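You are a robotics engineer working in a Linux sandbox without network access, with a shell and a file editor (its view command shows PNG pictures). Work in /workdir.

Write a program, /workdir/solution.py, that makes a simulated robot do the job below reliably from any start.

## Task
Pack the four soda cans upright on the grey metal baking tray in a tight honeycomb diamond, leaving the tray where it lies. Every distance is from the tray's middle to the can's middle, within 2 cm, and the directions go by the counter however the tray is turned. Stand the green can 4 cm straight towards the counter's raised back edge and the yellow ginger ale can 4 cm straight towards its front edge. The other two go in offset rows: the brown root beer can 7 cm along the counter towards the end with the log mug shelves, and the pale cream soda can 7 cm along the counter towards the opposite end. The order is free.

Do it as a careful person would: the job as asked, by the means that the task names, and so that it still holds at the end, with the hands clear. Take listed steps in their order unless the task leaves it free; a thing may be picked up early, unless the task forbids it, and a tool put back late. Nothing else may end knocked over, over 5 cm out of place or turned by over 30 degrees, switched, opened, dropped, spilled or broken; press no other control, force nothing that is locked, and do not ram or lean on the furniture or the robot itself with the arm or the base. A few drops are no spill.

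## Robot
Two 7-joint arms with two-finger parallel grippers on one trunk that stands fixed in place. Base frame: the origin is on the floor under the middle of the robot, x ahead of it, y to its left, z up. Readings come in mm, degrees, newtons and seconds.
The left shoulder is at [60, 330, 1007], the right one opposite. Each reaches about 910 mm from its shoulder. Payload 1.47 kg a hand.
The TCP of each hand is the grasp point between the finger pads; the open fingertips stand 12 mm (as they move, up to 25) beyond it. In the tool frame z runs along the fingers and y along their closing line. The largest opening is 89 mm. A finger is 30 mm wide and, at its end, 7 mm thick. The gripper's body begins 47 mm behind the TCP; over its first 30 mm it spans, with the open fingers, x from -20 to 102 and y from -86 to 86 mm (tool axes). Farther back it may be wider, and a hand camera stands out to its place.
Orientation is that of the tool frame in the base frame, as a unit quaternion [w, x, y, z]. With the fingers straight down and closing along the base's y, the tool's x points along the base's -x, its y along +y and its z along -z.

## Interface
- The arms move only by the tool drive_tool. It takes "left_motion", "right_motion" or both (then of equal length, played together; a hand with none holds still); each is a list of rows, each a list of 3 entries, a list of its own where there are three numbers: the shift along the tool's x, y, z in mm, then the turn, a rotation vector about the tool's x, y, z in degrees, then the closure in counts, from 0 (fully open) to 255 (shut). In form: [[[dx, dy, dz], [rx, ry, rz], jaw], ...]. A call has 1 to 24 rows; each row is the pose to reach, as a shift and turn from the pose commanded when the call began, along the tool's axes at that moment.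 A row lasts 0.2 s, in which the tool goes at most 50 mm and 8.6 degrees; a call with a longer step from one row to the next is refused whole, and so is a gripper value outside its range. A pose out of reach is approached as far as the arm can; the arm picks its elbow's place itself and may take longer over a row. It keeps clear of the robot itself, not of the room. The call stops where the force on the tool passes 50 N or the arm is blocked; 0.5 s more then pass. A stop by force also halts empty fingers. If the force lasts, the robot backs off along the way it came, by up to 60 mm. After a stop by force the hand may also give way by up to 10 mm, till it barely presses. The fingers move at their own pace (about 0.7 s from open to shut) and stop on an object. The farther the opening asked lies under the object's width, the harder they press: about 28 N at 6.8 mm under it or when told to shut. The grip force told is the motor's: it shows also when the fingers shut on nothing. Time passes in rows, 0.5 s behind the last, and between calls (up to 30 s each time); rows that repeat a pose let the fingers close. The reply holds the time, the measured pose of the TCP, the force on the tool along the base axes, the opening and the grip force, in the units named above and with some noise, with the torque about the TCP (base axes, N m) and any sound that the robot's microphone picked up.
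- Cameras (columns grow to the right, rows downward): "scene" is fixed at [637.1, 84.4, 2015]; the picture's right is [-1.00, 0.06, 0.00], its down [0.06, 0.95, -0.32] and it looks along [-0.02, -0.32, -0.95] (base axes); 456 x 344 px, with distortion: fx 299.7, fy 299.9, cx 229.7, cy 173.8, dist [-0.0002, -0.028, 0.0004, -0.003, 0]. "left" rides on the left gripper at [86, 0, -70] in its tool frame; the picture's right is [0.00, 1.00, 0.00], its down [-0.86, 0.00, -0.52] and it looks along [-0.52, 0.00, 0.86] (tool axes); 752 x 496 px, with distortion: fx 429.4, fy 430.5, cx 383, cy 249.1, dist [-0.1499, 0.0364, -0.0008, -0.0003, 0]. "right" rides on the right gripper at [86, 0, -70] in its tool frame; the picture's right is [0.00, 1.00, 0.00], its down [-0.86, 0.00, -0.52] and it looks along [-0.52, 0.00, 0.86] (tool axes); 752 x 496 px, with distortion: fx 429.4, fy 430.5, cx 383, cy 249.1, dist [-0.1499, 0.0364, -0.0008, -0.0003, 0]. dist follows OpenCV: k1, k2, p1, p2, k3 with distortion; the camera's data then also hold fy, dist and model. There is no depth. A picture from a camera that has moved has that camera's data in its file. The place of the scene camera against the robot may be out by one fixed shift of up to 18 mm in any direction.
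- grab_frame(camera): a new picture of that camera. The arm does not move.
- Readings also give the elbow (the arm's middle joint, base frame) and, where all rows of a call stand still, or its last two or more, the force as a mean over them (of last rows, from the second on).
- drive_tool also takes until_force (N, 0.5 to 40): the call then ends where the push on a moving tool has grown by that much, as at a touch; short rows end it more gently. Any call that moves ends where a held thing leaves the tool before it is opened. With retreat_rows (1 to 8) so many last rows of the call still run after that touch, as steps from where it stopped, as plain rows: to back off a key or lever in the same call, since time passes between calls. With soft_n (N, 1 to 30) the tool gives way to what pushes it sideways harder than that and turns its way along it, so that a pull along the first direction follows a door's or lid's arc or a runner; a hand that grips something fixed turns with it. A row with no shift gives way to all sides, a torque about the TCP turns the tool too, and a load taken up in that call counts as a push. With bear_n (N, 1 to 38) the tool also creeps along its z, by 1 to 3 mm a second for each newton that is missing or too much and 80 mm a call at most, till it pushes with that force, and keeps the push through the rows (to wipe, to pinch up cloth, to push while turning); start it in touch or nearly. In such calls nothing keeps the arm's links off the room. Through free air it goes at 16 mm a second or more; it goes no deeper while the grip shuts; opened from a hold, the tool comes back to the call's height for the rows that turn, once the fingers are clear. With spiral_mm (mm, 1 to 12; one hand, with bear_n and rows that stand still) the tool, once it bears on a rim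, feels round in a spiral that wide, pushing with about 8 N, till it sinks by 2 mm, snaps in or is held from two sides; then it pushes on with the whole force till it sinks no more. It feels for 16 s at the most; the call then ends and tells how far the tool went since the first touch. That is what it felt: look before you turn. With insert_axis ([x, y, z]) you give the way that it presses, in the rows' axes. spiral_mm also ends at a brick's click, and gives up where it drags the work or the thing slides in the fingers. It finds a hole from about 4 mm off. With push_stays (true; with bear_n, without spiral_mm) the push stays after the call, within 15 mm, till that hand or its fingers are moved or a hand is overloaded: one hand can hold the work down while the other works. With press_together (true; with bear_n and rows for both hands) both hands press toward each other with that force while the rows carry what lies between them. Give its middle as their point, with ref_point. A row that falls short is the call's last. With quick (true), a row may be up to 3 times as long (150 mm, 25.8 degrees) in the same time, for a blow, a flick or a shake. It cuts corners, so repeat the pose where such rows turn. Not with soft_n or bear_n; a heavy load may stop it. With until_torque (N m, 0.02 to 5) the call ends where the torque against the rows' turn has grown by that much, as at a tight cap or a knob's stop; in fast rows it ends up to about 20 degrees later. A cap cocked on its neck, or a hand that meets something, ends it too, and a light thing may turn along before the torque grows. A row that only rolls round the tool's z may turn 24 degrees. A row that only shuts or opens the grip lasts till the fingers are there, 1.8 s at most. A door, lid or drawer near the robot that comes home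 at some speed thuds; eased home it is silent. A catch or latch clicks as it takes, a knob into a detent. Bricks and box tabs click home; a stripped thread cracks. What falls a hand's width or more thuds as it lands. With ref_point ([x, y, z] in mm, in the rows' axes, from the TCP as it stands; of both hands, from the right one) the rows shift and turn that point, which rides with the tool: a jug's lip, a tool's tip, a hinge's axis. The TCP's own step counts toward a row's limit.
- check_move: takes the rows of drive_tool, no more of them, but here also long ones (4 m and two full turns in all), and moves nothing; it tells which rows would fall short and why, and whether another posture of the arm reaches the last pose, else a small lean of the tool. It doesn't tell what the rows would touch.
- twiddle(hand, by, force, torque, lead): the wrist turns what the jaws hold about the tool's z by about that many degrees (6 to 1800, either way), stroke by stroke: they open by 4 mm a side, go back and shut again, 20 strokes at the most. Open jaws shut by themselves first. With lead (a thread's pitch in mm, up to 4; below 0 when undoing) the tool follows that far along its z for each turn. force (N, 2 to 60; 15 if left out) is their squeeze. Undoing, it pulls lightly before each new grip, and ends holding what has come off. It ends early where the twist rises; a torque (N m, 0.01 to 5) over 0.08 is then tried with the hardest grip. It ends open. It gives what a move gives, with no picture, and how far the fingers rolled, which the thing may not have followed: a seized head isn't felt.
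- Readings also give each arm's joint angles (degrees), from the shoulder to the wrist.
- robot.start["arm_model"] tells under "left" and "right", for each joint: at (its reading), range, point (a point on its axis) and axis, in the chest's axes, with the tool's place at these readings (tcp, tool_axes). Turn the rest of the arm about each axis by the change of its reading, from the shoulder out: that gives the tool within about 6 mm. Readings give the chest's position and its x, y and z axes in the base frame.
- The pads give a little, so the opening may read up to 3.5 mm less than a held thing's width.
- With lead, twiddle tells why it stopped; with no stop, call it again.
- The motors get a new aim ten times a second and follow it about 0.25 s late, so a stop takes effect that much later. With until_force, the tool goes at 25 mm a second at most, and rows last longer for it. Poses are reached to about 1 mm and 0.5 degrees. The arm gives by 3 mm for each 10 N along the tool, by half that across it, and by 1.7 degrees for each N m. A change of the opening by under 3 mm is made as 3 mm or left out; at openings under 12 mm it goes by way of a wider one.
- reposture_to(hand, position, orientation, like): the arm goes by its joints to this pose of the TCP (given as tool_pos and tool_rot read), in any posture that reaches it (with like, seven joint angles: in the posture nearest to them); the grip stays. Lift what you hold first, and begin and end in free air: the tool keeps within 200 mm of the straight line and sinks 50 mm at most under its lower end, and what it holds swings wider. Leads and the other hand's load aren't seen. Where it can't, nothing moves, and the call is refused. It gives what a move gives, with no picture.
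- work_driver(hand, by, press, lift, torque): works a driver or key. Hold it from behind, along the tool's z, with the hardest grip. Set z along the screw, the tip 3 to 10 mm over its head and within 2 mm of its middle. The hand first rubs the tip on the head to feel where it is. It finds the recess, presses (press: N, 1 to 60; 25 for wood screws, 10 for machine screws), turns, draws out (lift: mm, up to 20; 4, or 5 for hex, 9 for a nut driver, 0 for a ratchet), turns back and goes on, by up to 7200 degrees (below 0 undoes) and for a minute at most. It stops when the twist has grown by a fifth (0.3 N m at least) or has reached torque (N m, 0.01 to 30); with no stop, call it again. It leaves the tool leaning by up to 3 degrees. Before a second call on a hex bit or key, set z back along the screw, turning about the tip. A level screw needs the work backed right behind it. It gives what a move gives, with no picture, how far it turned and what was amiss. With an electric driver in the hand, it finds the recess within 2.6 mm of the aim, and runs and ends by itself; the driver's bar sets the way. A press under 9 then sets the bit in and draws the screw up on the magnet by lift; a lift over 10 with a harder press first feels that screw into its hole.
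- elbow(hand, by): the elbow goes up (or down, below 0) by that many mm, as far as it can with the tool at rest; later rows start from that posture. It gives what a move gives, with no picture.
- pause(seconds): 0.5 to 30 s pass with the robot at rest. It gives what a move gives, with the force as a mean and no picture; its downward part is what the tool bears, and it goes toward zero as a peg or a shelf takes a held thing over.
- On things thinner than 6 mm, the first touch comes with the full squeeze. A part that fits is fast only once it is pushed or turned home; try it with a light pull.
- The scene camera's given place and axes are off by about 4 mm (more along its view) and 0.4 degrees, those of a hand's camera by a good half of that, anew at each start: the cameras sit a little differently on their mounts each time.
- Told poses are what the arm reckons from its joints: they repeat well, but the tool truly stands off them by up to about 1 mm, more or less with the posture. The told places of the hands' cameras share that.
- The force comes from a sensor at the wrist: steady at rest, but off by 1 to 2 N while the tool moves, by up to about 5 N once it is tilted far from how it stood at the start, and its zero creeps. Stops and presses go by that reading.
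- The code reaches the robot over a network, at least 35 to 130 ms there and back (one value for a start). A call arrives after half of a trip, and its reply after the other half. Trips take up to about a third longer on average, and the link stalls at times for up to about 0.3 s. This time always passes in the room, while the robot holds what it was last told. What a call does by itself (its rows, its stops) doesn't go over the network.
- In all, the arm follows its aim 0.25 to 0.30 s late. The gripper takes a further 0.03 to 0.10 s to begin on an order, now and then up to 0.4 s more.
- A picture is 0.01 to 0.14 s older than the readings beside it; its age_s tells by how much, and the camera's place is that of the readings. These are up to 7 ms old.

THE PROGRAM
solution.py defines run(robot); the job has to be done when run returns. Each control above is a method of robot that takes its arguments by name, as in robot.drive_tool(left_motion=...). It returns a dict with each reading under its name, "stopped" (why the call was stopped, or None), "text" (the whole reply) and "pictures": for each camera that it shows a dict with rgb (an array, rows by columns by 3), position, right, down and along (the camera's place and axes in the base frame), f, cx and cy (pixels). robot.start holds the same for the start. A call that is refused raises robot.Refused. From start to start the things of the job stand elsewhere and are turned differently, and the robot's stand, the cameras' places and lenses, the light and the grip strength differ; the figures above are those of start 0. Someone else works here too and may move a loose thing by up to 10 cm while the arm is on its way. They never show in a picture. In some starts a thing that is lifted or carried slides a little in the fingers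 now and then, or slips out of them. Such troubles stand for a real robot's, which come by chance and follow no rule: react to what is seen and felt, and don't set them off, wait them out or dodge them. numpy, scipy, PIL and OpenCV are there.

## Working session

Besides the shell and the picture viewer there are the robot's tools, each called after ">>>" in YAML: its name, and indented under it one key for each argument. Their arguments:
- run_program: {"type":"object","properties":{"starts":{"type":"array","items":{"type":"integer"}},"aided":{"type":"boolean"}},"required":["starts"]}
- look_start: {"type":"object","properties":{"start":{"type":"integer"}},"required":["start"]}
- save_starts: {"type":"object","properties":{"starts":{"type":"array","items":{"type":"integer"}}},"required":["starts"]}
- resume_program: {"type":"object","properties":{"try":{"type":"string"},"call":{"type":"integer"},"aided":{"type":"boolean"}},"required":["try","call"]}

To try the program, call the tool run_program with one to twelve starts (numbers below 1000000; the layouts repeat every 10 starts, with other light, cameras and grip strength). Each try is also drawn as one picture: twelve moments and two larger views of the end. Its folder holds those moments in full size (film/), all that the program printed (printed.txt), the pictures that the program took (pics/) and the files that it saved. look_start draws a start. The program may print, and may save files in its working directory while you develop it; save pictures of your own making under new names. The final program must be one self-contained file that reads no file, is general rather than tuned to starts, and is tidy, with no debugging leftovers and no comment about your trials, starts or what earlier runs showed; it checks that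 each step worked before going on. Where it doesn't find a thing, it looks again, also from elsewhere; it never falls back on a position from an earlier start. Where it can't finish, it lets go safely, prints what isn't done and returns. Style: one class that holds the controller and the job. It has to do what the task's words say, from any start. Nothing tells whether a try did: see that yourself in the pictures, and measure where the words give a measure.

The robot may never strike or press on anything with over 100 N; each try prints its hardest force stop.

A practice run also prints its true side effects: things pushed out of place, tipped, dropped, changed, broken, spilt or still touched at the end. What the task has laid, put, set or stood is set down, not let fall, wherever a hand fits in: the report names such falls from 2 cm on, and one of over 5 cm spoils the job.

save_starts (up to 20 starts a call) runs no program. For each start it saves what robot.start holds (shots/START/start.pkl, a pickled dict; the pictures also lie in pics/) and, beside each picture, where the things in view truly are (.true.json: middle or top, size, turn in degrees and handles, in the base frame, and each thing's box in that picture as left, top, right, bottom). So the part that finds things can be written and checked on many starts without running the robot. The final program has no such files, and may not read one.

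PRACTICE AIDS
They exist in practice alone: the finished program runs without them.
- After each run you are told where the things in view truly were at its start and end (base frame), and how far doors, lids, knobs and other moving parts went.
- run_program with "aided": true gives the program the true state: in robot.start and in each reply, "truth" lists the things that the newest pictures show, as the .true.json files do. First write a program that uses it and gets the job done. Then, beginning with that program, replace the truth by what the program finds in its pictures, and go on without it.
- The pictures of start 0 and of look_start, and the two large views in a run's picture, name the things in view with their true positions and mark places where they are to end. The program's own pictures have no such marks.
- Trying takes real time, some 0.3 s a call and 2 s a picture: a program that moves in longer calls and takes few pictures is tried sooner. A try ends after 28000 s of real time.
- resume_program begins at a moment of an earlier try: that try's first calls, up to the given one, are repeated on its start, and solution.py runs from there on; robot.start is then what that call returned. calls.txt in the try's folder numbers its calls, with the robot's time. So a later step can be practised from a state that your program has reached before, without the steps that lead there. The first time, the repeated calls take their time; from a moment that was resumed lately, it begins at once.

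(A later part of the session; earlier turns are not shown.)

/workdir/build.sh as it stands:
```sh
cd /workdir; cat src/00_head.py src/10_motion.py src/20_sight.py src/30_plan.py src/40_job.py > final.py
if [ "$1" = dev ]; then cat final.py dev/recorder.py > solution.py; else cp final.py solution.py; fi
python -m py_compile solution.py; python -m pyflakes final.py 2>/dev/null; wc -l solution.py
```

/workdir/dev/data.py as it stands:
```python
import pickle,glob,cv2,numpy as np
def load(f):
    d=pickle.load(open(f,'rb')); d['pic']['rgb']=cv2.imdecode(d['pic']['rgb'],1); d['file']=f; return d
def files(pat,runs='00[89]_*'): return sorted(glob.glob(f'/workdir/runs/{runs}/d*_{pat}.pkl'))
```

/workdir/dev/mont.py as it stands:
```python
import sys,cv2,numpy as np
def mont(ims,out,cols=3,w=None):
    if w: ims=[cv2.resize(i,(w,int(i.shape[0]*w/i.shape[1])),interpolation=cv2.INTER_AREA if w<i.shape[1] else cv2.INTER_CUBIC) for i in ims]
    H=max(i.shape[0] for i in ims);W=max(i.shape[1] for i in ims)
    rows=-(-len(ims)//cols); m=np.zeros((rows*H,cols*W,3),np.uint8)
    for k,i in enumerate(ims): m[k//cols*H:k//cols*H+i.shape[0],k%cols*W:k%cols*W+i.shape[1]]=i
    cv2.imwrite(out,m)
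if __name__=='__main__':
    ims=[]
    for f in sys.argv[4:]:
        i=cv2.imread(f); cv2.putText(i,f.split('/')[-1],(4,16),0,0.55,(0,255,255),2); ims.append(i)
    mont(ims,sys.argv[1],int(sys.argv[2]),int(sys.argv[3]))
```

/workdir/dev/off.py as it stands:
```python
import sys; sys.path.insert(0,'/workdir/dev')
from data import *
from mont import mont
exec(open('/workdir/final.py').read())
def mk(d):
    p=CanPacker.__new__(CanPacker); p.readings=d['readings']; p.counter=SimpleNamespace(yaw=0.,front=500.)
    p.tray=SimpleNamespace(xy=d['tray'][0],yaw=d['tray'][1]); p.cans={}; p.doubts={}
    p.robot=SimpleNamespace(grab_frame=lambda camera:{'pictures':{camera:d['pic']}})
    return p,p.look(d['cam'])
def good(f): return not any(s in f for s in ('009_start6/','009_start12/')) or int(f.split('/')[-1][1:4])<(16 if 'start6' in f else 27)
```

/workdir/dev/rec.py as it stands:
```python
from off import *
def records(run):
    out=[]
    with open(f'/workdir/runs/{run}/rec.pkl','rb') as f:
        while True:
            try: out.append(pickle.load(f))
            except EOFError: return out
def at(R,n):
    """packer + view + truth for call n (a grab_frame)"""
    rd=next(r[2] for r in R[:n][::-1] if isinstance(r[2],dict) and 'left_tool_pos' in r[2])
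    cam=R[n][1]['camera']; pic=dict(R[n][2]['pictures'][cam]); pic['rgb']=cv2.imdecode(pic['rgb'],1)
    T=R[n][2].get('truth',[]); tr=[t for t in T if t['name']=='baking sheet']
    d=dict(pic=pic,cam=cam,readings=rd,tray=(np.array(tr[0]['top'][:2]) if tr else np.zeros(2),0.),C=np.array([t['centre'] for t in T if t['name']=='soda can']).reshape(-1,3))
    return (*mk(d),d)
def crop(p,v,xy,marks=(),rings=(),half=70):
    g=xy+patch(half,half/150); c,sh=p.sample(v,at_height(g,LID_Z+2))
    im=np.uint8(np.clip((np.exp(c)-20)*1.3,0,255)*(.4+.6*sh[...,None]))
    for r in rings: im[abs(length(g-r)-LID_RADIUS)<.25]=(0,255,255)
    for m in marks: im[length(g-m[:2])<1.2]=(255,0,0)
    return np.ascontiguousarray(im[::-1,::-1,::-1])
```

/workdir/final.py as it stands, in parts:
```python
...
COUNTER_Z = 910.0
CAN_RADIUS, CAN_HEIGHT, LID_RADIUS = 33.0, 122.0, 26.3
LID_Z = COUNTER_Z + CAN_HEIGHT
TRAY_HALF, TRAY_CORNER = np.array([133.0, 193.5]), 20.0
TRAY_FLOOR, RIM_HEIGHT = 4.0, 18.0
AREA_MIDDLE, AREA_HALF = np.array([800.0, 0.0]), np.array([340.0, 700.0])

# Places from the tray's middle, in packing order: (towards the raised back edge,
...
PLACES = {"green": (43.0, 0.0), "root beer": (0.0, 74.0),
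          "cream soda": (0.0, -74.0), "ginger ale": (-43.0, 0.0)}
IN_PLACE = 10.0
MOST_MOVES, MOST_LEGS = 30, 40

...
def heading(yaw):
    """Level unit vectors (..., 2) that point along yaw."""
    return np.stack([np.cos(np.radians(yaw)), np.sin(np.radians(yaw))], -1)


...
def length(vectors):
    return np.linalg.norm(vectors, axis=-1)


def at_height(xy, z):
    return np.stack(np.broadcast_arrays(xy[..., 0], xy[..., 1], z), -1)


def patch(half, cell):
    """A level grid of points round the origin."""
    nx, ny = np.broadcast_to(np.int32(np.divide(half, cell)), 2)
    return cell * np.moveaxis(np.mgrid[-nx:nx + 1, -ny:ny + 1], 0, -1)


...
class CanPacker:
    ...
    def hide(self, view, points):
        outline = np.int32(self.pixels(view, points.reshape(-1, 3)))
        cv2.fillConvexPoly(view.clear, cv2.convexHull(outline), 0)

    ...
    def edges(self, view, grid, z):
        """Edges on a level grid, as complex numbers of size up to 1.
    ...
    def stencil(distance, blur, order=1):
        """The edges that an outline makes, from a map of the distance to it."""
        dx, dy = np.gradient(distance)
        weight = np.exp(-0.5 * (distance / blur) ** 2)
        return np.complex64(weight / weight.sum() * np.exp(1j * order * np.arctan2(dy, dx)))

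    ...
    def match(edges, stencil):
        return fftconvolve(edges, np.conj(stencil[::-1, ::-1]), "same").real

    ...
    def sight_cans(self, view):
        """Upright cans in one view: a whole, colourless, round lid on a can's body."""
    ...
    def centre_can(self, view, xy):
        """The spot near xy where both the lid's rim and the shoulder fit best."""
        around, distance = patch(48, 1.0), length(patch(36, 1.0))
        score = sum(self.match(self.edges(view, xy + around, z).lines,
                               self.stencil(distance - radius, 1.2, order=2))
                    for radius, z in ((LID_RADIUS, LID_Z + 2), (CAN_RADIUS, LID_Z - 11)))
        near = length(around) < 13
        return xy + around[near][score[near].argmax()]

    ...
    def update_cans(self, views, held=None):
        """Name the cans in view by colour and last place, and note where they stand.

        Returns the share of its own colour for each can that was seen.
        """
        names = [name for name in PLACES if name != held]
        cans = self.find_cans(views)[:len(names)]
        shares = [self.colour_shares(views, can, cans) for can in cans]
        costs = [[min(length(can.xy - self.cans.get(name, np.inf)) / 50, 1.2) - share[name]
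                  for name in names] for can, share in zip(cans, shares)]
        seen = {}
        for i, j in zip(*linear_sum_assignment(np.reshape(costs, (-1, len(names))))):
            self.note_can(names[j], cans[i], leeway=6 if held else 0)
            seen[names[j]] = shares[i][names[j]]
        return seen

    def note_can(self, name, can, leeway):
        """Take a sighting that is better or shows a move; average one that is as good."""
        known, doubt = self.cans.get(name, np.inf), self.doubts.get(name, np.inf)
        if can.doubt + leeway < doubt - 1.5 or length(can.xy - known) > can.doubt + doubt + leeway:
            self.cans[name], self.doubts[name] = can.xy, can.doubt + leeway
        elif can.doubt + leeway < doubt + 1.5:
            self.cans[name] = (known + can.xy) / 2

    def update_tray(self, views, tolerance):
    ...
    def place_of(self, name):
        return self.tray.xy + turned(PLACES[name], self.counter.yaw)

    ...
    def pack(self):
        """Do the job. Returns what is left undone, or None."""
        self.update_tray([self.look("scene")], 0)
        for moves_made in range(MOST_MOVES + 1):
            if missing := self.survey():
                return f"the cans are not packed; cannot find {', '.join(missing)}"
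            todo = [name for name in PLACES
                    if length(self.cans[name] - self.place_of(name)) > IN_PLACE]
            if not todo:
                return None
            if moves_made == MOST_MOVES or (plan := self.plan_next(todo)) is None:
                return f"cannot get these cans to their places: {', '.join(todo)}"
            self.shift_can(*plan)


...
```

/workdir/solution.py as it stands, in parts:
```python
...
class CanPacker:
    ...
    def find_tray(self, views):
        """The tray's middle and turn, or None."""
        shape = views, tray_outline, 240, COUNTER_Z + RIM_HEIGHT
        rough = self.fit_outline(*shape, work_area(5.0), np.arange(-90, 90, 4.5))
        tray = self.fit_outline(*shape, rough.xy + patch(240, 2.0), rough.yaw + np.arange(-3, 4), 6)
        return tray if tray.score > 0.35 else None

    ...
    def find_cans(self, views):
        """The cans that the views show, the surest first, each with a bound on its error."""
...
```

```bash
cd /workdir; cp good_v2.py solution.py; grep survey runs/019_start210/log.txt | cut -c1-170; cd dev; cat > replay.py <<'E'
from off import *
import json,glob,os,sys
def view_of(f):
    j=json.load(open(f)); j['rgb']=cv2.imread(f[:-4]+'png')[...,::-1].copy(); cam=f.split('_')[-1][:-5]
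    r,dn,al=(np.array(j[k]) for k in('right','down','along')); z=.856*al-.517*dn; x=-.856*dn-.517*al; ax=Rotation.from_matrix(np.c_[x,r,z]).as_matrix()
    tcp=np.array(j['position'])-ax@[86,0,-70]
    rd={cam+'_tool_pos':tcp,cam+'_tool_rot':np.roll(Rotation.from_matrix(ax).as_quat(),1),cam+'_grip_width':88.9}
    return mk(dict(pic=j,cam=cam,readings=rd,tray=(np.zeros(2),0.)))
if __name__=='__main__':
    F=[f for f in sorted(glob.glob(f'/workdir/runs/{sys.argv[1]}/pics/*.json')) if 'scene' not in f and '000_' not in f]
    Z=[json.load(open(f))['position'][2] for f in F]
    for i in range(len(F)-1):
        if 'left' in F[i] and 'right' in F[i+1] and min(Z[i:i+2])>1400:
            (p,v),(_,w)=view_of(F[i]),view_of(F[i+1]); t=p.find_tray([v,w])
            print(os.path.basename(F[i]),t.xy,t.yaw,'single',p.find_tray([v]).xy,p.find_tray([w]).xy,[c.xy.round().tolist() for c in p.find_cans([v,w])])
E
python replay.py 018_start210
```

```text
5 8 survey [] {ging:[723.0, 149.0] root:[602.0, -417.0] gree:[724.0, -414.0] crea:[604.0, 162.0]} err [4, 7, 7, 3] tray [825.0, -137.0] 0.0 true [[819.0, -131.0]] namespa
45 57 survey [] {ging:[723.0, 149.0] root:[602.0, -416.0] gree:[871.0, -139.0] crea:[604.0, 162.0]} err [4, 7, 4, 4] tray [825.0, -137.0] 0.0 true [[819.0, -131.0]] names
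88 108 survey [] {ging:[722.0, 149.0] root:[829.0, -66.0] gree:[870.0, -142.0] crea:[604.0, 162.0]} err [4, 6, 5, 4] tray [825.0, -137.0] 0.0 true [[819.0, -131.0]] names
140 168 survey [] {ging:[725.0, 148.0] root:[829.0, -66.0] gree:[870.0, -139.0] crea:[832.0, -213.0]} err [6, 6, 4, 7] tray [825.0, -137.0] 0.0 true [[819.0, -131.0]] nam
186 221 survey [] {ging:[787.0, -140.0] root:[829.0, -63.0] gree:[876.0, -140.0] crea:[831.0, -216.0]} err [5, 4, 9, 7] tray [825.0, -137.0] 0.0 true [[819.0, -131.0]] na
005_left.json [ 825. -137.] 0.0 single [ 822. -137.] [ 828. -135.] [[723.0, 150.0], [724.0, -414.0], [602.0, -417.0], [605.0, 162.0]]
053_left.json [ 825. -137.] 0.0 single [ 822. -137.] [ 828. -135.] [[722.0, 150.0], [602.0, -416.0], [878.0, -140.0], [604.0, 162.0]]
103_left.json [ 825. -137.] 0.0 single [ 822. -137.] [ 828. -135.] [[722.0, 149.0], [604.0, 162.0], [878.0, -141.0], [833.0, -66.0]]
158_left.json [ 825. -137.] 0.0 single [ 822. -137.] [ 828. -135.] [[722.0, 149.0], [878.0, -141.0], [834.0, -66.0], [833.0, -215.0]]
209_left.json [ 823. -137.] 0.0 single [ 820. -137.] [ 827. -135.] [[786.0, -140.0], [834.0, -66.0], [833.0, -215.0], [878.0, -141.0]]
246_left.json [ 825. -135.] 0.0 single [ 822. -137.] [ 828. -135.] [[878.0, -140.0], [834.0, -66.0], [633.0, -140.0], [833.0, -215.0]]
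283_left.json [ 825. -135.] 0.0 single [ 822. -137.] [ 827. -133.] [[877.0, -142.0], [903.0, -407.0], [633.0, -140.0], [832.0, -67.0]]
322_left.json [ 825. -135.] 0.0 single [ 822. -137.] [ 828. -135.] [[878.0, -141.0], [633.0, -140.0], [832.0, -66.0], [833.0, -217.0]]
361_left.json [ 823. -137.] 0.0 single [ 820. -137.] [ 828. -135.] [[787.0, -140.0], [833.0, -66.0], [879.0, -140.0], [834.0, -217.0]]
397_left.json [ 825. -135.] 0.0 single [ 822. -137.] [ 828. -135.] [[878.0, -140.0], [632.0, -140.0], [834.0, -66.0], [833.0, -217.0]]
433_left.json [ 825. -135.] 0.0 single [ 822. -137.] [ 828. -135.] [[879.0, -140.0], [632.0, -140.0], [902.0, -407.0], [831.0, -67.0]]
441_left.json [ 825. -137.] 0.0 single [ 822. -137.] [ 828. -135.] [[879.0, -141.0], [902.0, -407.0], [632.0, -140.0], [832.0, -67.0]]
480_left.json [ 825. -137.] 0.0 single [ 822. -137.] [ 828. -135.] [[833.0, -66.0], [632.0, -140.0], [878.0, -141.0], [832.0, -215.0]]
518_left.json [ 823. -137.] 0.0 single [ 820. -137.] [ 828. -135.] [[784.0, -140.0], [834.0, -66.0], [878.0, -141.0], [832.0, -215.0]]
553_left.json [ 825. -135.] 0.0 single [ 820. -137.] [ 830. -133.] [[879.0, -141.0], [631.0, -139.0], [832.0, -215.0], [833.0, -65.0]]
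589_left.json [ 825. -135.] 0.0 single [ 822. -137.] [ 828. -135.] [[879.0, -140.0], [904.0, -408.0], [631.0, -139.0], [834.0, -66.0]]
615_left.json [ 825. -135.] 0.0 single [ 820. -137.] [ 828. -135.] [[903.0, -407.0], [631.0, -139.0], [829.0, -190.0], [833.0, -66.0]]
637_left.json [ 825. -135.] 0.0 single [ 822. -137.] [ 828. -133.] [[874.0, -143.0], [631.0, -139.0], [903.0, -408.0], [834.0, -66.0]]
675_left.json [ 825. -135.] 0.0 single [ 820. -137.] [ 828. -135.] [[631.0, -139.0], [874.0, -143.0], [832.0, -66.0], [830.0, -214.0]]
713_left.json [ 823. -137.] 0.0 single [ 820. -137.] [ 828. -135.] [[784.0, -140.0], [834.0, -66.0], [874.0, -144.0], [831.0, -216.0]]
```

```bash
cd /workdir/dev; awk '$1>172' ../runs/019_start210/log.txt | cut -c1-190 | grep -e glance -e shift_can; cat > t29.py <<'E'
from rec import *
R=records('019_start210'); ims=[]
for n in (41,84,136,182):
    p,v,d=at(R,n); ss=p.sight_cans(v)
    p2,_,_=at(R,n); p2.centre_can=lambda v,xy:xy; s2=p2.sight_cans(v)
    print(n,v.eye.round(),d['C'][:,:2].tolist(),[(s.xy.tolist(),t.xy.tolist(),round(s.doubt,1)) for s,t in zip(ss,s2)])
    g=min(d['C'],key=lambda c:length(c[:2]-(865,-137)))
    ims.append(crop(p,v,g[:2],marks=d['C'],rings=[s.xy for s in ss]))
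cv2.imwrite('/tmp/a.png',np.hstack(ims))
E
python t29.py
```

```text
174 205 glance {root:0.28 gree:0.46} {ging:[724.0, 149.0] root:[841.0, -53.0] gree:[870.0, -139.0] crea:[832.0, -213.0]} err [234, 19, 4, 7] tray [825.0, -137.0] 0.0 true [[819.0, -131.0]]
177 208 glance {root:0.46} {ging:[724.0, 149.0] root:[836.0, -57.0] gree:[870.0, -139.0] crea:[832.0, -213.0]} err [234, 12, 4, 7] tray [825.0, -137.0] 0.0 true [[819.0, -131.0]]
183 219 shift_can None {ging:[787.0, -140.0] root:[829.0, -63.0] gree:[876.0, -140.0] crea:[831.0, -216.0]} err [5, 4, 9, 7] tray [825.0, -137.0] 0.0 true [[819.0, -131.0]]
41 [ 859. -139. 1190.] [[867.0, -137.0], [720.0, 152.0], [599.0, -410.0], [602.0, 165.0]] [([871.0, -139.0], [878.0, -138.0], np.float64(5.5))]
84 [ 798.  -55. 1191.] [[867.0, -137.0], [720.0, 152.0], [825.0, -62.0], [602.0, 165.0]] [([829.0, -66.0], [830.0, -68.0], np.float64(5.6)), ([869.0, -144.0], [868.0, -144.0], np.float64(6.5))]
136 [ 798. -219. 1191.] [[867.0, -137.0], [720.0, 152.0], [825.0, -62.0], [826.0, -210.0]] [([832.0, -213.0], [832.0, -214.0], np.float64(5.6)), ([871.0, -137.0], [874.0, -136.0], np.float64(6.5)), ([829.0, -61.0], [832.0, -56.0], np.float64(7.7))]
182 [ 754. -141. 1191.] [[867.0, -137.0], [783.0, -137.0], [825.0, -62.0], [826.0, -210.0]] [([787.0, -140.0], [788.0, -142.0], np.float64(5.6)), ([829.0, -63.0], [828.0, -62.0], np.float64(6.4)), ([881.0, -140.0], [882.0, -140.0], np.float64(6.8)), ([830.0, -218.0], [830.0, -218.0], np.float64(6.4))]
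```

View /tmp/a.png

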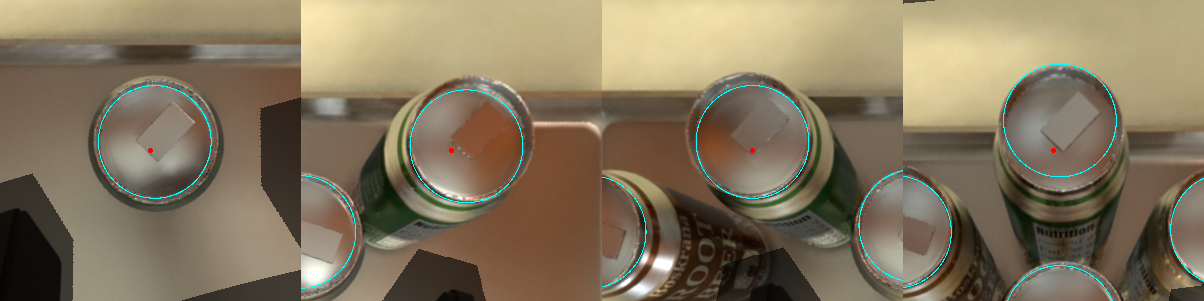

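```bash
cd /workdir/dev; cat > t30.py <<'E'
from rec import *
import glob,os,sys
rings=[(r,z) for r in (25.3,26.3,27.3,28.3,29.3) for z in (2,)]+[(26.3,-1),(29.3,4),(33,-11),(33,-13)]
out=[]
for run in sorted(glob.glob('/workdir/runs/01[34579]_start*')):
    name=os.path.basename(run); R=records(name)
    for n,(nm,kw,r) in enumerate(R):
        if nm!='grab_frame' or kw['camera']=='scene': continue
        cam=kw['camera']; pic=r['pictures'][cam]; z=pic['position'][2]
        if z<1125 or (z>1400 and n%7): continue
        rd=next(q[2] for q in R[:n][::-1] if isinstance(q[2],dict) and 'left_tool_pos' in q[2])
        held=rd[cam+'_grip_width']<70
        if held and n%2: continue
        p,v,d=at(R,n)
        if not len(d['C']): continue
        if held:
            c=d['C'][length(d['C']-rd[cam+'_tool_pos']).argmin()]
            if length(d['C'][:,:2]-c[:2])[length(d['C'][:,:2]-c[:2])>0].min(initial=999)>170: continue
            p.hide(v,at_height(c[:2]+37*heading(np.arange(0,360,20)),np.c_[[COUNTER_Z,c[2]+61]]))
        p.centre_can=lambda v,xy:xy
        for s in p.sight_cans(v):
            c=d['C'][length(d['C'][:,:2]-s.xy).argmin()]
            if length(c[:2]-s.xy)>30 or c[2]>977: continue
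            around,dist=patch(48,1.0),length(patch(36,1.0)); L={z:p.edges(v,s.xy+around,LID_Z+z).lines for z in {z for _,z in rings}}
            S=np.array([p.match(L[z],p.stencil(dist-r,1.2,order=2))[33:64,33:64] for r,z in rings],np.float32)
            out.append(dict(S=S,xy=s.xy,c=c,eye=v.eye,held=held,run=name,n=n,doubt=s.doubt))
pickle.dump((rings,out),open('/tmp/rings.pkl','wb')); print(len(out))
E
time python t30.py; cat > t31.py <<'E'
from off import *
rings,D=pickle.load(open('/tmp/rings.pkl','rb')); print(list(enumerate(rings)))
S=np.array([d['S'] for d in D]); g=patch(15,1.0); far=length(g)>=13
xy=np.array([d['xy'] for d in D]); c=np.array([d['c'] for d in D]); eye=np.array([d['eye'] for d in D]); held=np.array([d['held'] for d in D])
above=eye[:,2]-LID_Z; slant=length(c[:,:2]-eye[:,:2])/above
G={'top':~held&(above<300)&(slant<.4),'obl':~held&(above<300)&(slant>=.4),'held':held,'far':above>=300}
print({k:m.sum() for k,m in G.items()})
def ev(idx,blur=0,dz=0):
    s=S[:,idx].sum(1)
    if blur: s=ndimage.gaussian_filter(s,(0,blur,blur))
    s[:,far]=-9; k=s.reshape(len(s),-1).argmax(1); p=xy+g.reshape(-1,2)[k]
    if dz: p=p-(p-eye[:,:2])*(np.where(c[:,2]>973,2,-2)/above)[:,None]
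    e=length(p-c[:,:2])
    print(idx,blur,dz,' | '.join(f'{k} rms {np.sqrt((e[m]**2).mean()):.1f} p97 {np.percentile(e[m],97):.1f} max {e[m].max():.0f}' for k,m in G.items()))
for idx in ([1,7],[1,4,7],[1,3,7],[2,7],[3,7],[4,7],[1,2,3,4,7],[1,4,7,8],[1,6,7],[5,4,7],[1,4]):
    ev(idx)
ev([1,7],2); ev([1,4,7],2); ev([1,4,7],0,1); ev([1,4,7],2,1)
E
python t31.py
```

```text
1192
[(0, (25.3, 2)), (1, (26.3, 2)), (2, (27.3, 2)), (3, (28.3, 2)), (4, (29.3, 2)), (5, (26.3, -1)), (6, (29.3, 4)), (7, (33, -11)), (8, (33, -13))]
{'top': np.int64(271), 'obl': np.int64(230), 'held': np.int64(139), 'far': np.int64(552)}
[1, 7] 0 0 top rms 2.4 p97 5.0 max 7 | obl rms 3.0 p97 5.1 max 16 | held rms 4.3 p97 11.7 max 14 | far rms 5.0 p97 9.2 max 23
[1, 4, 7] 0 0 top rms 2.4 p97 5.1 max 8 | obl rms 2.9 p97 5.4 max 16 | held rms 3.2 p97 5.6 max 19 | far rms 5.1 p97 9.2 max 20
[1, 3, 7] 0 0 top rms 2.3 p97 5.1 max 6 | obl rms 3.1 p97 5.4 max 16 | held rms 3.2 p97 5.8 max 9 | far rms 5.2 p97 9.7 max 21
[2, 7] 0 0 top rms 2.3 p97 5.1 max 6 | obl rms 3.1 p97 5.2 max 16 | held rms 3.3 p97 6.3 max 12 | far rms 5.0 p97 9.1 max 23
[3, 7] 0 0 top rms 2.4 p97 5.4 max 7 | obl rms 3.1 p97 5.4 max 16 | held rms 3.2 p97 6.3 max 12 | far rms 4.9 p97 9.0 max 21
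[4, 7] 0 0 top rms 2.8 p97 6.0 max 8 | obl rms 3.3 p97 6.8 max 16 | held rms 3.4 p97 7.0 max 16 | far rms 5.0 p97 9.9 max 21
[1, 2, 3, 4, 7] 0 0 top rms 2.4 p97 5.1 max 6 | obl rms 3.6 p97 5.9 max 29 | held rms 4.0 p97 7.3 max 19 | far rms 5.5 p97 10.6 max 24
[1, 4, 7, 8] 0 0 top rms 2.4 p97 5.1 max 7 | obl rms 2.9 p97 5.1 max 16 | held rms 3.1 p97 5.3 max 12 | far rms 5.0 p97 9.1 max 22
[1, 6, 7] 0 0 top rms 2.6 p97 5.1 max 8 | obl rms 3.6 p97 7.7 max 16 | held rms 3.8 p97 8.2 max 10 | far rms 4.9 p97 9.0 max 20
[5, 4, 7] 0 0 top rms 2.5 p97 5.1 max 8 | obl rms 3.5 p97 6.1 max 26 | held rms 3.4 p97 6.4 max 16 | far rms 5.9 p97 13.1 max 23
[1, 4] 0 0 top rms 2.8 p97 5.1 max 7 | obl rms 3.8 p97 7.3 max 30 | held rms 4.1 p97 8.2 max 20 | far rms 6.0 p97 13.0 max 25
[1, 7] 2 0 top rms 2.3 p97 5.0 max 6 | obl rms 3.0 p97 5.5 max 16 | held rms 4.1 p97 10.4 max 15 | far rms 5.1 p97 10.0 max 23
[1, 4, 7] 2 0 top rms 2.5 p97 5.1 max 6 | obl rms 3.0 p97 5.9 max 16 | held rms 3.3 p97 6.1 max 19 | far rms 5.1 p97 9.9 max 21
[1, 4, 7] 0 1 top rms 2.4 p97 4.8 max 7 | obl rms 2.9 p97 6.3 max 19 | held rms 3.5 p97 7.5 max 21 | far rms 4.8 p97 9.8 max 18
[1, 4, 7] 2 1 top rms 2.4 p97 4.8 max 7 | obl rms 3.1 p97 6.5 max 19 | held rms 3.7 p97 7.1 max 21 | far rms 4.8 p97 10.1 max 18
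real	2m12.784s
user	2m12.732s
sys	0m2.360s
```

```bash
cd /workdir; python - <<'E'
def sub(f,a,b):
    s=open(f).read(); assert s.count(a)==1,(f,a,s.count(a)); open(f,'w').write(s.replace(a,b))
S='src/20_sight.py'; H='src/00_head.py'; J='src/40_job.py'
sub(H,'''IN_PLACE = 10.0
''','''# A can this near its place is packed, and stays so until it is seen that far off.
IN_PLACE, DISTURBED = 10.0, 15.0
''')
sub(H,'''LID_Z = COUNTER_Z + CAN_HEIGHT
''','''LID_Z = COUNTER_Z + CAN_HEIGHT
# The circles that a can's top shows, as (radius, height): the lid's rim and the shoulder.
CAN_CIRCLES = [(LID_RADIUS, LID_Z + 2), (LID_RADIUS + 3, LID_Z + 2),
               (CAN_RADIUS, LID_Z - 11), (CAN_RADIUS, LID_Z - 13)]
''')
sub(S,'''in ((LID_RADIUS, LID_Z + 2), (CAN_RADIUS, LID_Z - 11)))''','''in CAN_CIRCLES)''')
sub(S,'''self.note_can(names[j], cans[i], leeway=6 if held else 0)''','''self.note_can(names[j], cans[i].xy, cans[i].doubt + (HALF_HIDDEN if held else 0))''')
sub(S,'''    def note_can(self, name, can, leeway):
        """Take a sighting that is better or shows a move; average one that is as good."""
        known, doubt = self.cans.get(name, np.inf), self.doubts.get(name, np.inf)
        if can.doubt + leeway < doubt - 1.5 or length(can.xy - known) > can.doubt + doubt + leeway:
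            self.cans[name], self.doubts[name] = can.xy, can.doubt + leeway
        elif can.doubt + leeway < doubt + 1.5:
            self.cans[name] = (known + can.xy) / 2
''','''    def note_can(self, name, xy, doubt):
        """Take a sighting that is better or shows a move; average one that is as good."""
        old_xy, old_doubt = self.cans.get(name, np.inf), self.doubts.get(name, np.inf)
        if doubt < old_doubt - 1.5 or length(xy - old_xy) > doubt + old_doubt + 3:
            self.cans[name], self.doubts[name] = xy, doubt
        elif doubt < old_doubt + 1.5:
            self.cans[name] = (old_xy + xy) / 2
''')
sub(S,'''        """Name the cans in view by colour and last place, and note where they stand.

        Returns''','''        """Name the cans in view by colour and last place, and note where they stand.

        Views that a held can partly hides are trusted less.
        Returns''')
sub(S,'(HALF_HIDDEN if held else 0)','(5 if held else 0)')
sub(J,'''        for moves_made in range(MOST_MOVES + 1):
''','''        todo = list(PLACES)
        for moves_made in range(MOST_MOVES + 1):
''')
sub(J,'''            todo = [name for name in PLACES
                    if length(self.cans[name] - self.place_of(name)) > IN_PLACE]
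''','''            todo = [name for name in PLACES if length(self.cans[name] - self.place_of(name))
                    > (IN_PLACE if name in todo else DISTURBED)]
''')
E
sh build.sh dev; awk 'length>100' final.py
```

```text
921 solution.py
```

>>> run_program:
  starts: [210,218,219,230,231,233,234,235,236,237]

```text
start 210: the program ran to its end; ended at 228 s after 186 calls; force stops 0; side effects: none; picture: runs/020_start210/film.png
truly, at the start (base frame, mm): soda can middle [720.0, -408.0, 971.0], turned 0.0 degrees; baking sheet top [819.0, -131.0, 914.0], turned 90.0 degrees; soda can middle [720.0, 152.0, 971.0], turned 0.0 degrees; soda can middle [599.0, -410.0, 971.0], turned -9.0 degrees; soda can middle [602.0, 165.0, 971.0], turned -8.0 degrees
truly, at the end (base frame, mm): soda can middle [867.0, -135.0, 975.0], turned 47.0 degrees; baking sheet top [819.0, -131.0, 914.0], turned 90.0 degrees; soda can middle [781.0, -135.0, 975.0], turned -25.0 degrees; soda can middle [825.0, -60.0, 975.0], turned -19.0 degrees; soda can middle [825.0, -207.0, 975.0], turned -33.0 degrees
truly, parts that move: sideboard right drawer slides from 0 (shut) to 384 (open) mm: 0 at the start, 0 to 0 on the way, 0 at the end; sideboard left drawer slides from 0 (shut) to 384 (open) mm: 0 at the start, 0 to 0 on the way, 0 at the end; coffee cabinet right drawer slides from 0 (shut) to 384 (open) mm: 0 at the start, 0 to 0 on the way, 0 at the end
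All four cans stand in their places.

start 218: the program ran to its end; ended at 314 s after 228 calls; force stops 0; side effects: none; picture: runs/020_start218/film.png
truly, at the start (base frame, mm): soda can middle [720.0, -242.0, 971.0], turned 0.0 degrees; baking sheet top [801.0, 54.0, 914.0], turned 90.0 degrees; soda can middle [709.0, 302.0, 971.0], turned -172.0 degrees; soda can middle [590.0, -232.0, 971.0], turned 0.0 degrees; soda can middle [590.0, 308.0, 971.0], turned 0.0 degrees
truly, at the end (base frame, mm): soda can middle [843.0, 54.0, 975.0], turned -54.0 degrees; soda can middle [761.0, 55.0, 975.0], turned -172.0 degrees; soda can middle [802.0, 130.0, 975.0], turned 22.0 degrees; soda can middle [801.0, -19.0, 975.0], turned -21.0 degrees
truly, parts that move: sideboard left drawer slides from 0 (shut) to 384 (open) mm: 0 at the start, 0 to 0 on the way, 0 at the end; sideboard right drawer slides from 0 (shut) to 384 (open) mm: 0 at the start, 0 to 0 on the way, 0 at the end; coffee cabinet right drawer slides from 0 (shut) to 384 (open) mm: 0 at the start, 0 to 0 on the way, 0 at the end
All four cans stand in their places.

start 219: the program ran to its end; ended at 233 s after 189 calls; force stops 0; side effects: none; picture: runs/020_start219/film.png
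truly, at the start (base frame, mm): soda can middle [720.0, -497.0, 971.0], turned 0.0 degrees; baking sheet top [762.0, -223.0, 914.0], turned 90.0 degrees; soda can middle [698.0, 41.0, 971.0], turned 82.0 degrees; soda can middle [590.0, -487.0, 971.0], turned 0.0 degrees; soda can middle [590.0, 53.0, 971.0], turned 0.0 degrees
truly, at the end (base frame, mm): soda can middle [804.0, -225.0, 975.0], turned 56.0 degrees; baking sheet top [762.0, -223.0, 914.0], turned 90.0 degrees; soda can middle [722.0, -226.0, 975.0], turned 49.0 degrees; soda can middle [765.0, -154.0, 975.0], turned 0.0 degrees; soda can middle [763.0, -298.0, 975.0], turned -8.0 degrees
truly, parts that move: sideboard right drawer slides from 0 (shut) to 384 (open) mm: 0 at the start, 0 to 0 on the way, 0 at the end; sideboard left drawer slides from 0 (shut) to 384 (open) mm: 0 at the start, 0 to 0 on the way, 0 at the end
All four cans stand in their places.

start 230: the program ran to its end; ended at 284 s after 215 calls; force stops 0; side effects: none; picture: runs/020_start230/film.png
truly, at the start (base frame, mm): soda can middle [720.0, -408.0, 971.0], turned 0.0 degrees; baking sheet top [819.0, -131.0, 914.0], turned 90.0 degrees; soda can middle [720.0, 152.0, 971.0], turned 0.0 degrees; soda can middle [599.0, -410.0, 971.0], turned -9.0 degrees; soda can middle [602.0, 165.0, 971.0], turned -8.0 degrees
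truly, at the end (base frame, mm): soda can middle [866.0, -131.0, 975.0], turned 65.0 degrees; soda can middle [784.0, -131.0, 975.0], turned -30.0 degrees; soda can middle [824.0, -56.0, 975.0], turned -18.0 degrees; soda can middle [825.0, -205.0, 975.0], turned -21.0 degrees
truly, parts that move: sideboard right drawer slides from 0 (shut) to 384 (open) mm: 0 at the start, 0 to 0 on the way, 0 at the end; sideboard left drawer slides from 0 (shut) to 384 (open) mm: 0 at the start, 0 to 0 on the way, 0 at the end; coffee cabinet right drawer slides from 0 (shut) to 384 (open) mm: 0 at the start, 0 to 0 on the way, 0 at the end
All four cans stand in their places.

start 231: the program ran to its end; ended at 237 s after 183 calls; force stops 0; side effects: none; picture: runs/020_start231/film.png
truly, at the start (base frame, mm): soda can middle [720.0, -183.0, 971.0], turned 0.0 degrees; baking sheet top [871.0, 119.0, 914.0], turned 90.0 degrees; soda can middle [720.0, 377.0, 971.0], turned 0.0 degrees; soda can middle [598.0, -209.0, 971.0], turned 8.0 degrees; soda can middle [613.0, 381.0, 971.0], turned -84.0 degrees
truly, at the end (base frame, mm): soda can middle [914.0, 120.0, 975.0], turned 64.0 degrees; soda can middle [828.0, 121.0, 975.0], turned 1.0 degrees; soda can middle [871.0, 193.0, 975.0], turned 33.0 degrees; soda can middle [871.0, 46.0, 975.0], turned -75.0 degrees
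truly, parts that move: sideboard left drawer slides from 0 (shut) to 384 (open) mm: 0 at the start, 0 to 0 on the way, 0 at the end; coffee cabinet right drawer slides from 0 (shut) to 384 (open) mm: 0 at the start, 0 to 0 on the way, 0 at the end
All four cans stand in their places.

start 233: the program ran to its end; ended at 245 s after 192 calls; force stops 0; side effects: none; picture: runs/020_start233/film.png
truly, at the start (base frame, mm): soda can middle [720.0, -456.0, 971.0], turned 0.0 degrees; baking sheet top [795.0, -195.0, 914.0], turned 90.0 degrees; soda can middle [720.0, 104.0, 971.0], turned 0.0 degrees; soda can middle [600.0, -469.0, 971.0], turned -178.0 degrees; soda can middle [627.0, 99.0, 971.0], turned 176.0 degrees
truly, at the end (base frame, mm): soda can middle [837.0, -197.0, 975.0], turned 81.0 degrees; baking sheet top [795.0, -195.0, 914.0], turned 90.0 degrees; soda can middle [751.0, -196.0, 975.0], turned -32.0 degrees; soda can middle [794.0, -124.0, 975.0], turned -178.0 degrees; soda can middle [795.0, -269.0, 975.0], turned 168.0 degrees
truly, parts that move: sideboard right drawer slides from 0 (shut) to 384 (open) mm: 0 at the start, 0 to 0 on the way, 0 at the end; sideboard left drawer slides from 0 (shut) to 384 (open) mm: 0 at the start, 0 to 0 on the way, 0 at the end
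All four cans stand in their places.

start 234: the program ran to its end; ended at 241 s after 195 calls; force stops 0; side effects: none; picture: runs/020_start234/film.png
truly, at the start (base frame, mm): soda can middle [720.0, -245.0, 971.0], turned 0.0 degrees; baking sheet top [762.0, 23.0, 914.0], turned 90.0 degrees; soda can middle [720.0, 315.0, 971.0], turned 0.0 degrees; soda can middle [590.0, -235.0, 971.0], turned 0.0 degrees; soda can middle [580.0, 296.0, 971.0], turned -97.0 degrees
truly, at the end (base frame, mm): soda can middle [802.0, 22.0, 975.0], turned -16.0 degrees; baking sheet top [762.0, 23.0, 914.0], turned 90.0 degrees; soda can middle [716.0, 23.0, 975.0], turned -3.0 degrees; soda can middle [761.0, 95.0, 975.0], turned 31.0 degrees; soda can middle [762.0, -51.0, 975.0], turned -121.0 degrees
truly, parts that move: sideboard right drawer slides from 0 (shut) to 384 (open) mm: 0 at the start, 0 to 0 on the way, 0 at the end; sideboard left drawer slides from 0 (shut) to 384 (open) mm: 0 at the start, 0 to 0 on the way, 0 at the end; coffee cabinet right drawer slides from 0 (shut) to 384 (open) mm: 0 at the start, 0 to 0 on the way, 0 at the end
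All four cans stand in their places.

start 235: the program ran to its end; ended at 252 s after 195 calls; force stops 0; side effects: none; picture: runs/020_start235/film.png
truly, at the start (base frame, mm): soda can middle [720.0, -255.0, 971.0], turned 0.0 degrees; baking sheet top [763.0, 26.0, 914.0], turned 90.0 degrees; soda can middle [731.0, 294.0, 971.0], turned -95.0 degrees; soda can middle [590.0, -245.0, 971.0], turned 0.0 degrees; soda can middle [595.0, 310.0, 971.0], turned -2.0 degrees
truly, at the end (base frame, mm): soda can middle [806.0, 23.0, 975.0], turned -16.0 degrees; baking sheet top [763.0, 26.0, 914.0], turned 90.0 degrees; soda can middle [722.0, 23.0, 975.0], turned -88.0 degrees; soda can middle [766.0, 97.0, 975.0], turned 31.0 degrees; soda can middle [764.0, -49.0, 975.0], turned -27.0 degrees
truly, parts that move: sideboard left drawer slides from 0 (shut) to 384 (open) mm: 0 at the start, 0 to 0 on the way, 0 at the end; sideboard right drawer slides from 0 (shut) to 384 (open) mm: 0 at the start, 0 to 0 on the way, 0 at the end; coffee cabinet right drawer slides from 0 (shut) to 384 (open) mm: 0 at the start, 0 to 0 on the way, 0 at the end
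All four cans stand in their places.

start 236: the program ran to its end; ended at 262 s after 208 calls; force stops 0; side effects: none; picture: runs/020_start236/film.png
truly, at the start (base frame, mm): soda can middle [720.0, -259.0, 971.0], turned 0.0 degrees; baking sheet top [812.0, 28.0, 914.0], turned 90.0 degrees; soda can middle [720.0, 301.0, 971.0], turned 0.0 degrees; soda can middle [607.0, -247.0, 971.0], turned 9.0 degrees; soda can middle [607.0, 306.0, 971.0], turned -99.0 degrees
truly, at the end (base frame, mm): soda can middle [854.0, 31.0, 975.0], turned 20.0 degrees; baking sheet top [812.0, 28.0, 914.0], turned 90.0 degrees; soda can middle [771.0, 31.0, 975.0], turned 1.0 degrees; soda can middle [814.0, 105.0, 975.0], turned 47.0 degrees; soda can middle [810.0, -40.0, 975.0], turned -126.0 degrees
truly, parts that move: sideboard left drawer slides from 0 (shut) to 384 (open) mm: 0 at the start, 0 to 0 on the way, 0 at the end; sideboard right drawer slides from 0 (shut) to 384 (open) mm: 0 at the start, 0 to 0 on the way, 0 at the end; coffee cabinet right drawer slides from 0 (shut) to 384 (open) mm: 0 at the start, 0 to 0 on the way, 0 at the end
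All four cans stand in their places.

start 237: the program ran to its end; ended at 235 s after 192 calls; force stops 0; side effects: none; picture: runs/020_start237/film.png
truly, at the start (base frame, mm): soda can middle [720.0, -459.0, 971.0], turned 0.0 degrees; baking sheet top [730.0, -175.0, 914.0], turned 90.0 degrees; soda can middle [720.0, 101.0, 971.0], turned 0.0 degrees; soda can middle [591.0, -485.0, 971.0], turned 92.0 degrees; soda can middle [590.0, 91.0, 971.0], turned 0.0 degrees
truly, at the end (base frame, mm): soda can middle [772.0, -178.0, 975.0], turned 85.0 degrees; baking sheet top [730.0, -175.0, 914.0], turned 90.0 degrees; soda can middle [689.0, -178.0, 975.0], turned -28.0 degrees; soda can middle [730.0, -104.0, 975.0], turned 93.0 degrees; soda can middle [731.0, -249.0, 975.0], turned -16.0 degrees
truly, parts that move: sideboard right drawer slides from 0 (shut) to 384 (open) mm: 0 at the start, 0 to 0 on the way, 0 at the end; sideboard left drawer slides from 0 (shut) to 384 (open) mm: 0 at the start, 0 to 0 on the way, 0 at the end
All four cans stand in their places.
```

```bash
cd /workdir/dev; python anom.py 020 2>&1 | tail -60; cd /workdir; sh build.sh; cmp final.py solution.py && echo same; wc -l solution.py; grep -n -E "open\(|truth|trial|start [0-9]|pickle|import " solution.py; awk 'length>100' solution.py | wc -l
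```

```text
== 020_start210 moves 4 calls 187
== 020_start218 moves 6 calls 229
   39 63 carry 16 21
   126 184 lid_shift [0.0, 0.0, 38.0] 65.2
   129 188 lid_shift [1.0, -0.0, 38.0] 65.2
   129 188 carry 0 23
   166 235 lid_shift [0.0, 0.0, 8.0] 65.2
   34 right hand out of reach, approached as far as the arm can: row 5 (row 5: joint 1 at its end (1 is at the shoulder); short by 9.0 mm and 0.0 degrees)
== 020_start219 moves 4 calls 190
== 020_start230 moves 6 calls 216
   17 28 lid_shift [-5.0, 0.0, 34.0] 59.2
   17 28 carry 4 20
   36 56 lid_shift [2.0, -1.0, 22.0] 65.6
   39 59 lid_shift [2.0, -0.0, 22.0] 65.6
   42 62 lid_shift [2.0, -0.0, 22.0] 65.6
   45 66 lid_shift [2.0, -1.0, 22.0] 65.6
   45 66 carry 6 16
== 020_start231 moves 4 calls 184
== 020_start233 moves 4 calls 193
== 020_start234 moves 4 calls 196
== 020_start235 moves 4 calls 196
== 020_start236 moves 5 calls 209
== 020_start237 moves 4 calls 193
863 solution.py
same
863 solution.py
7:from functools import cache
8:from itertools import combinations, product
9:from types import SimpleNamespace
11:import cv2
12:import numpy as np
13:from scipy import ndimage, sparse
14:from scipy.interpolate import interp1d
15:from scipy.optimize import linear_sum_assignment
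16:from scipy.signal import fftconvolve
17:from scipy.sparse.csgraph import dijkstra
18:from scipy.spatial.transform import Rotation, Slerp
0
```

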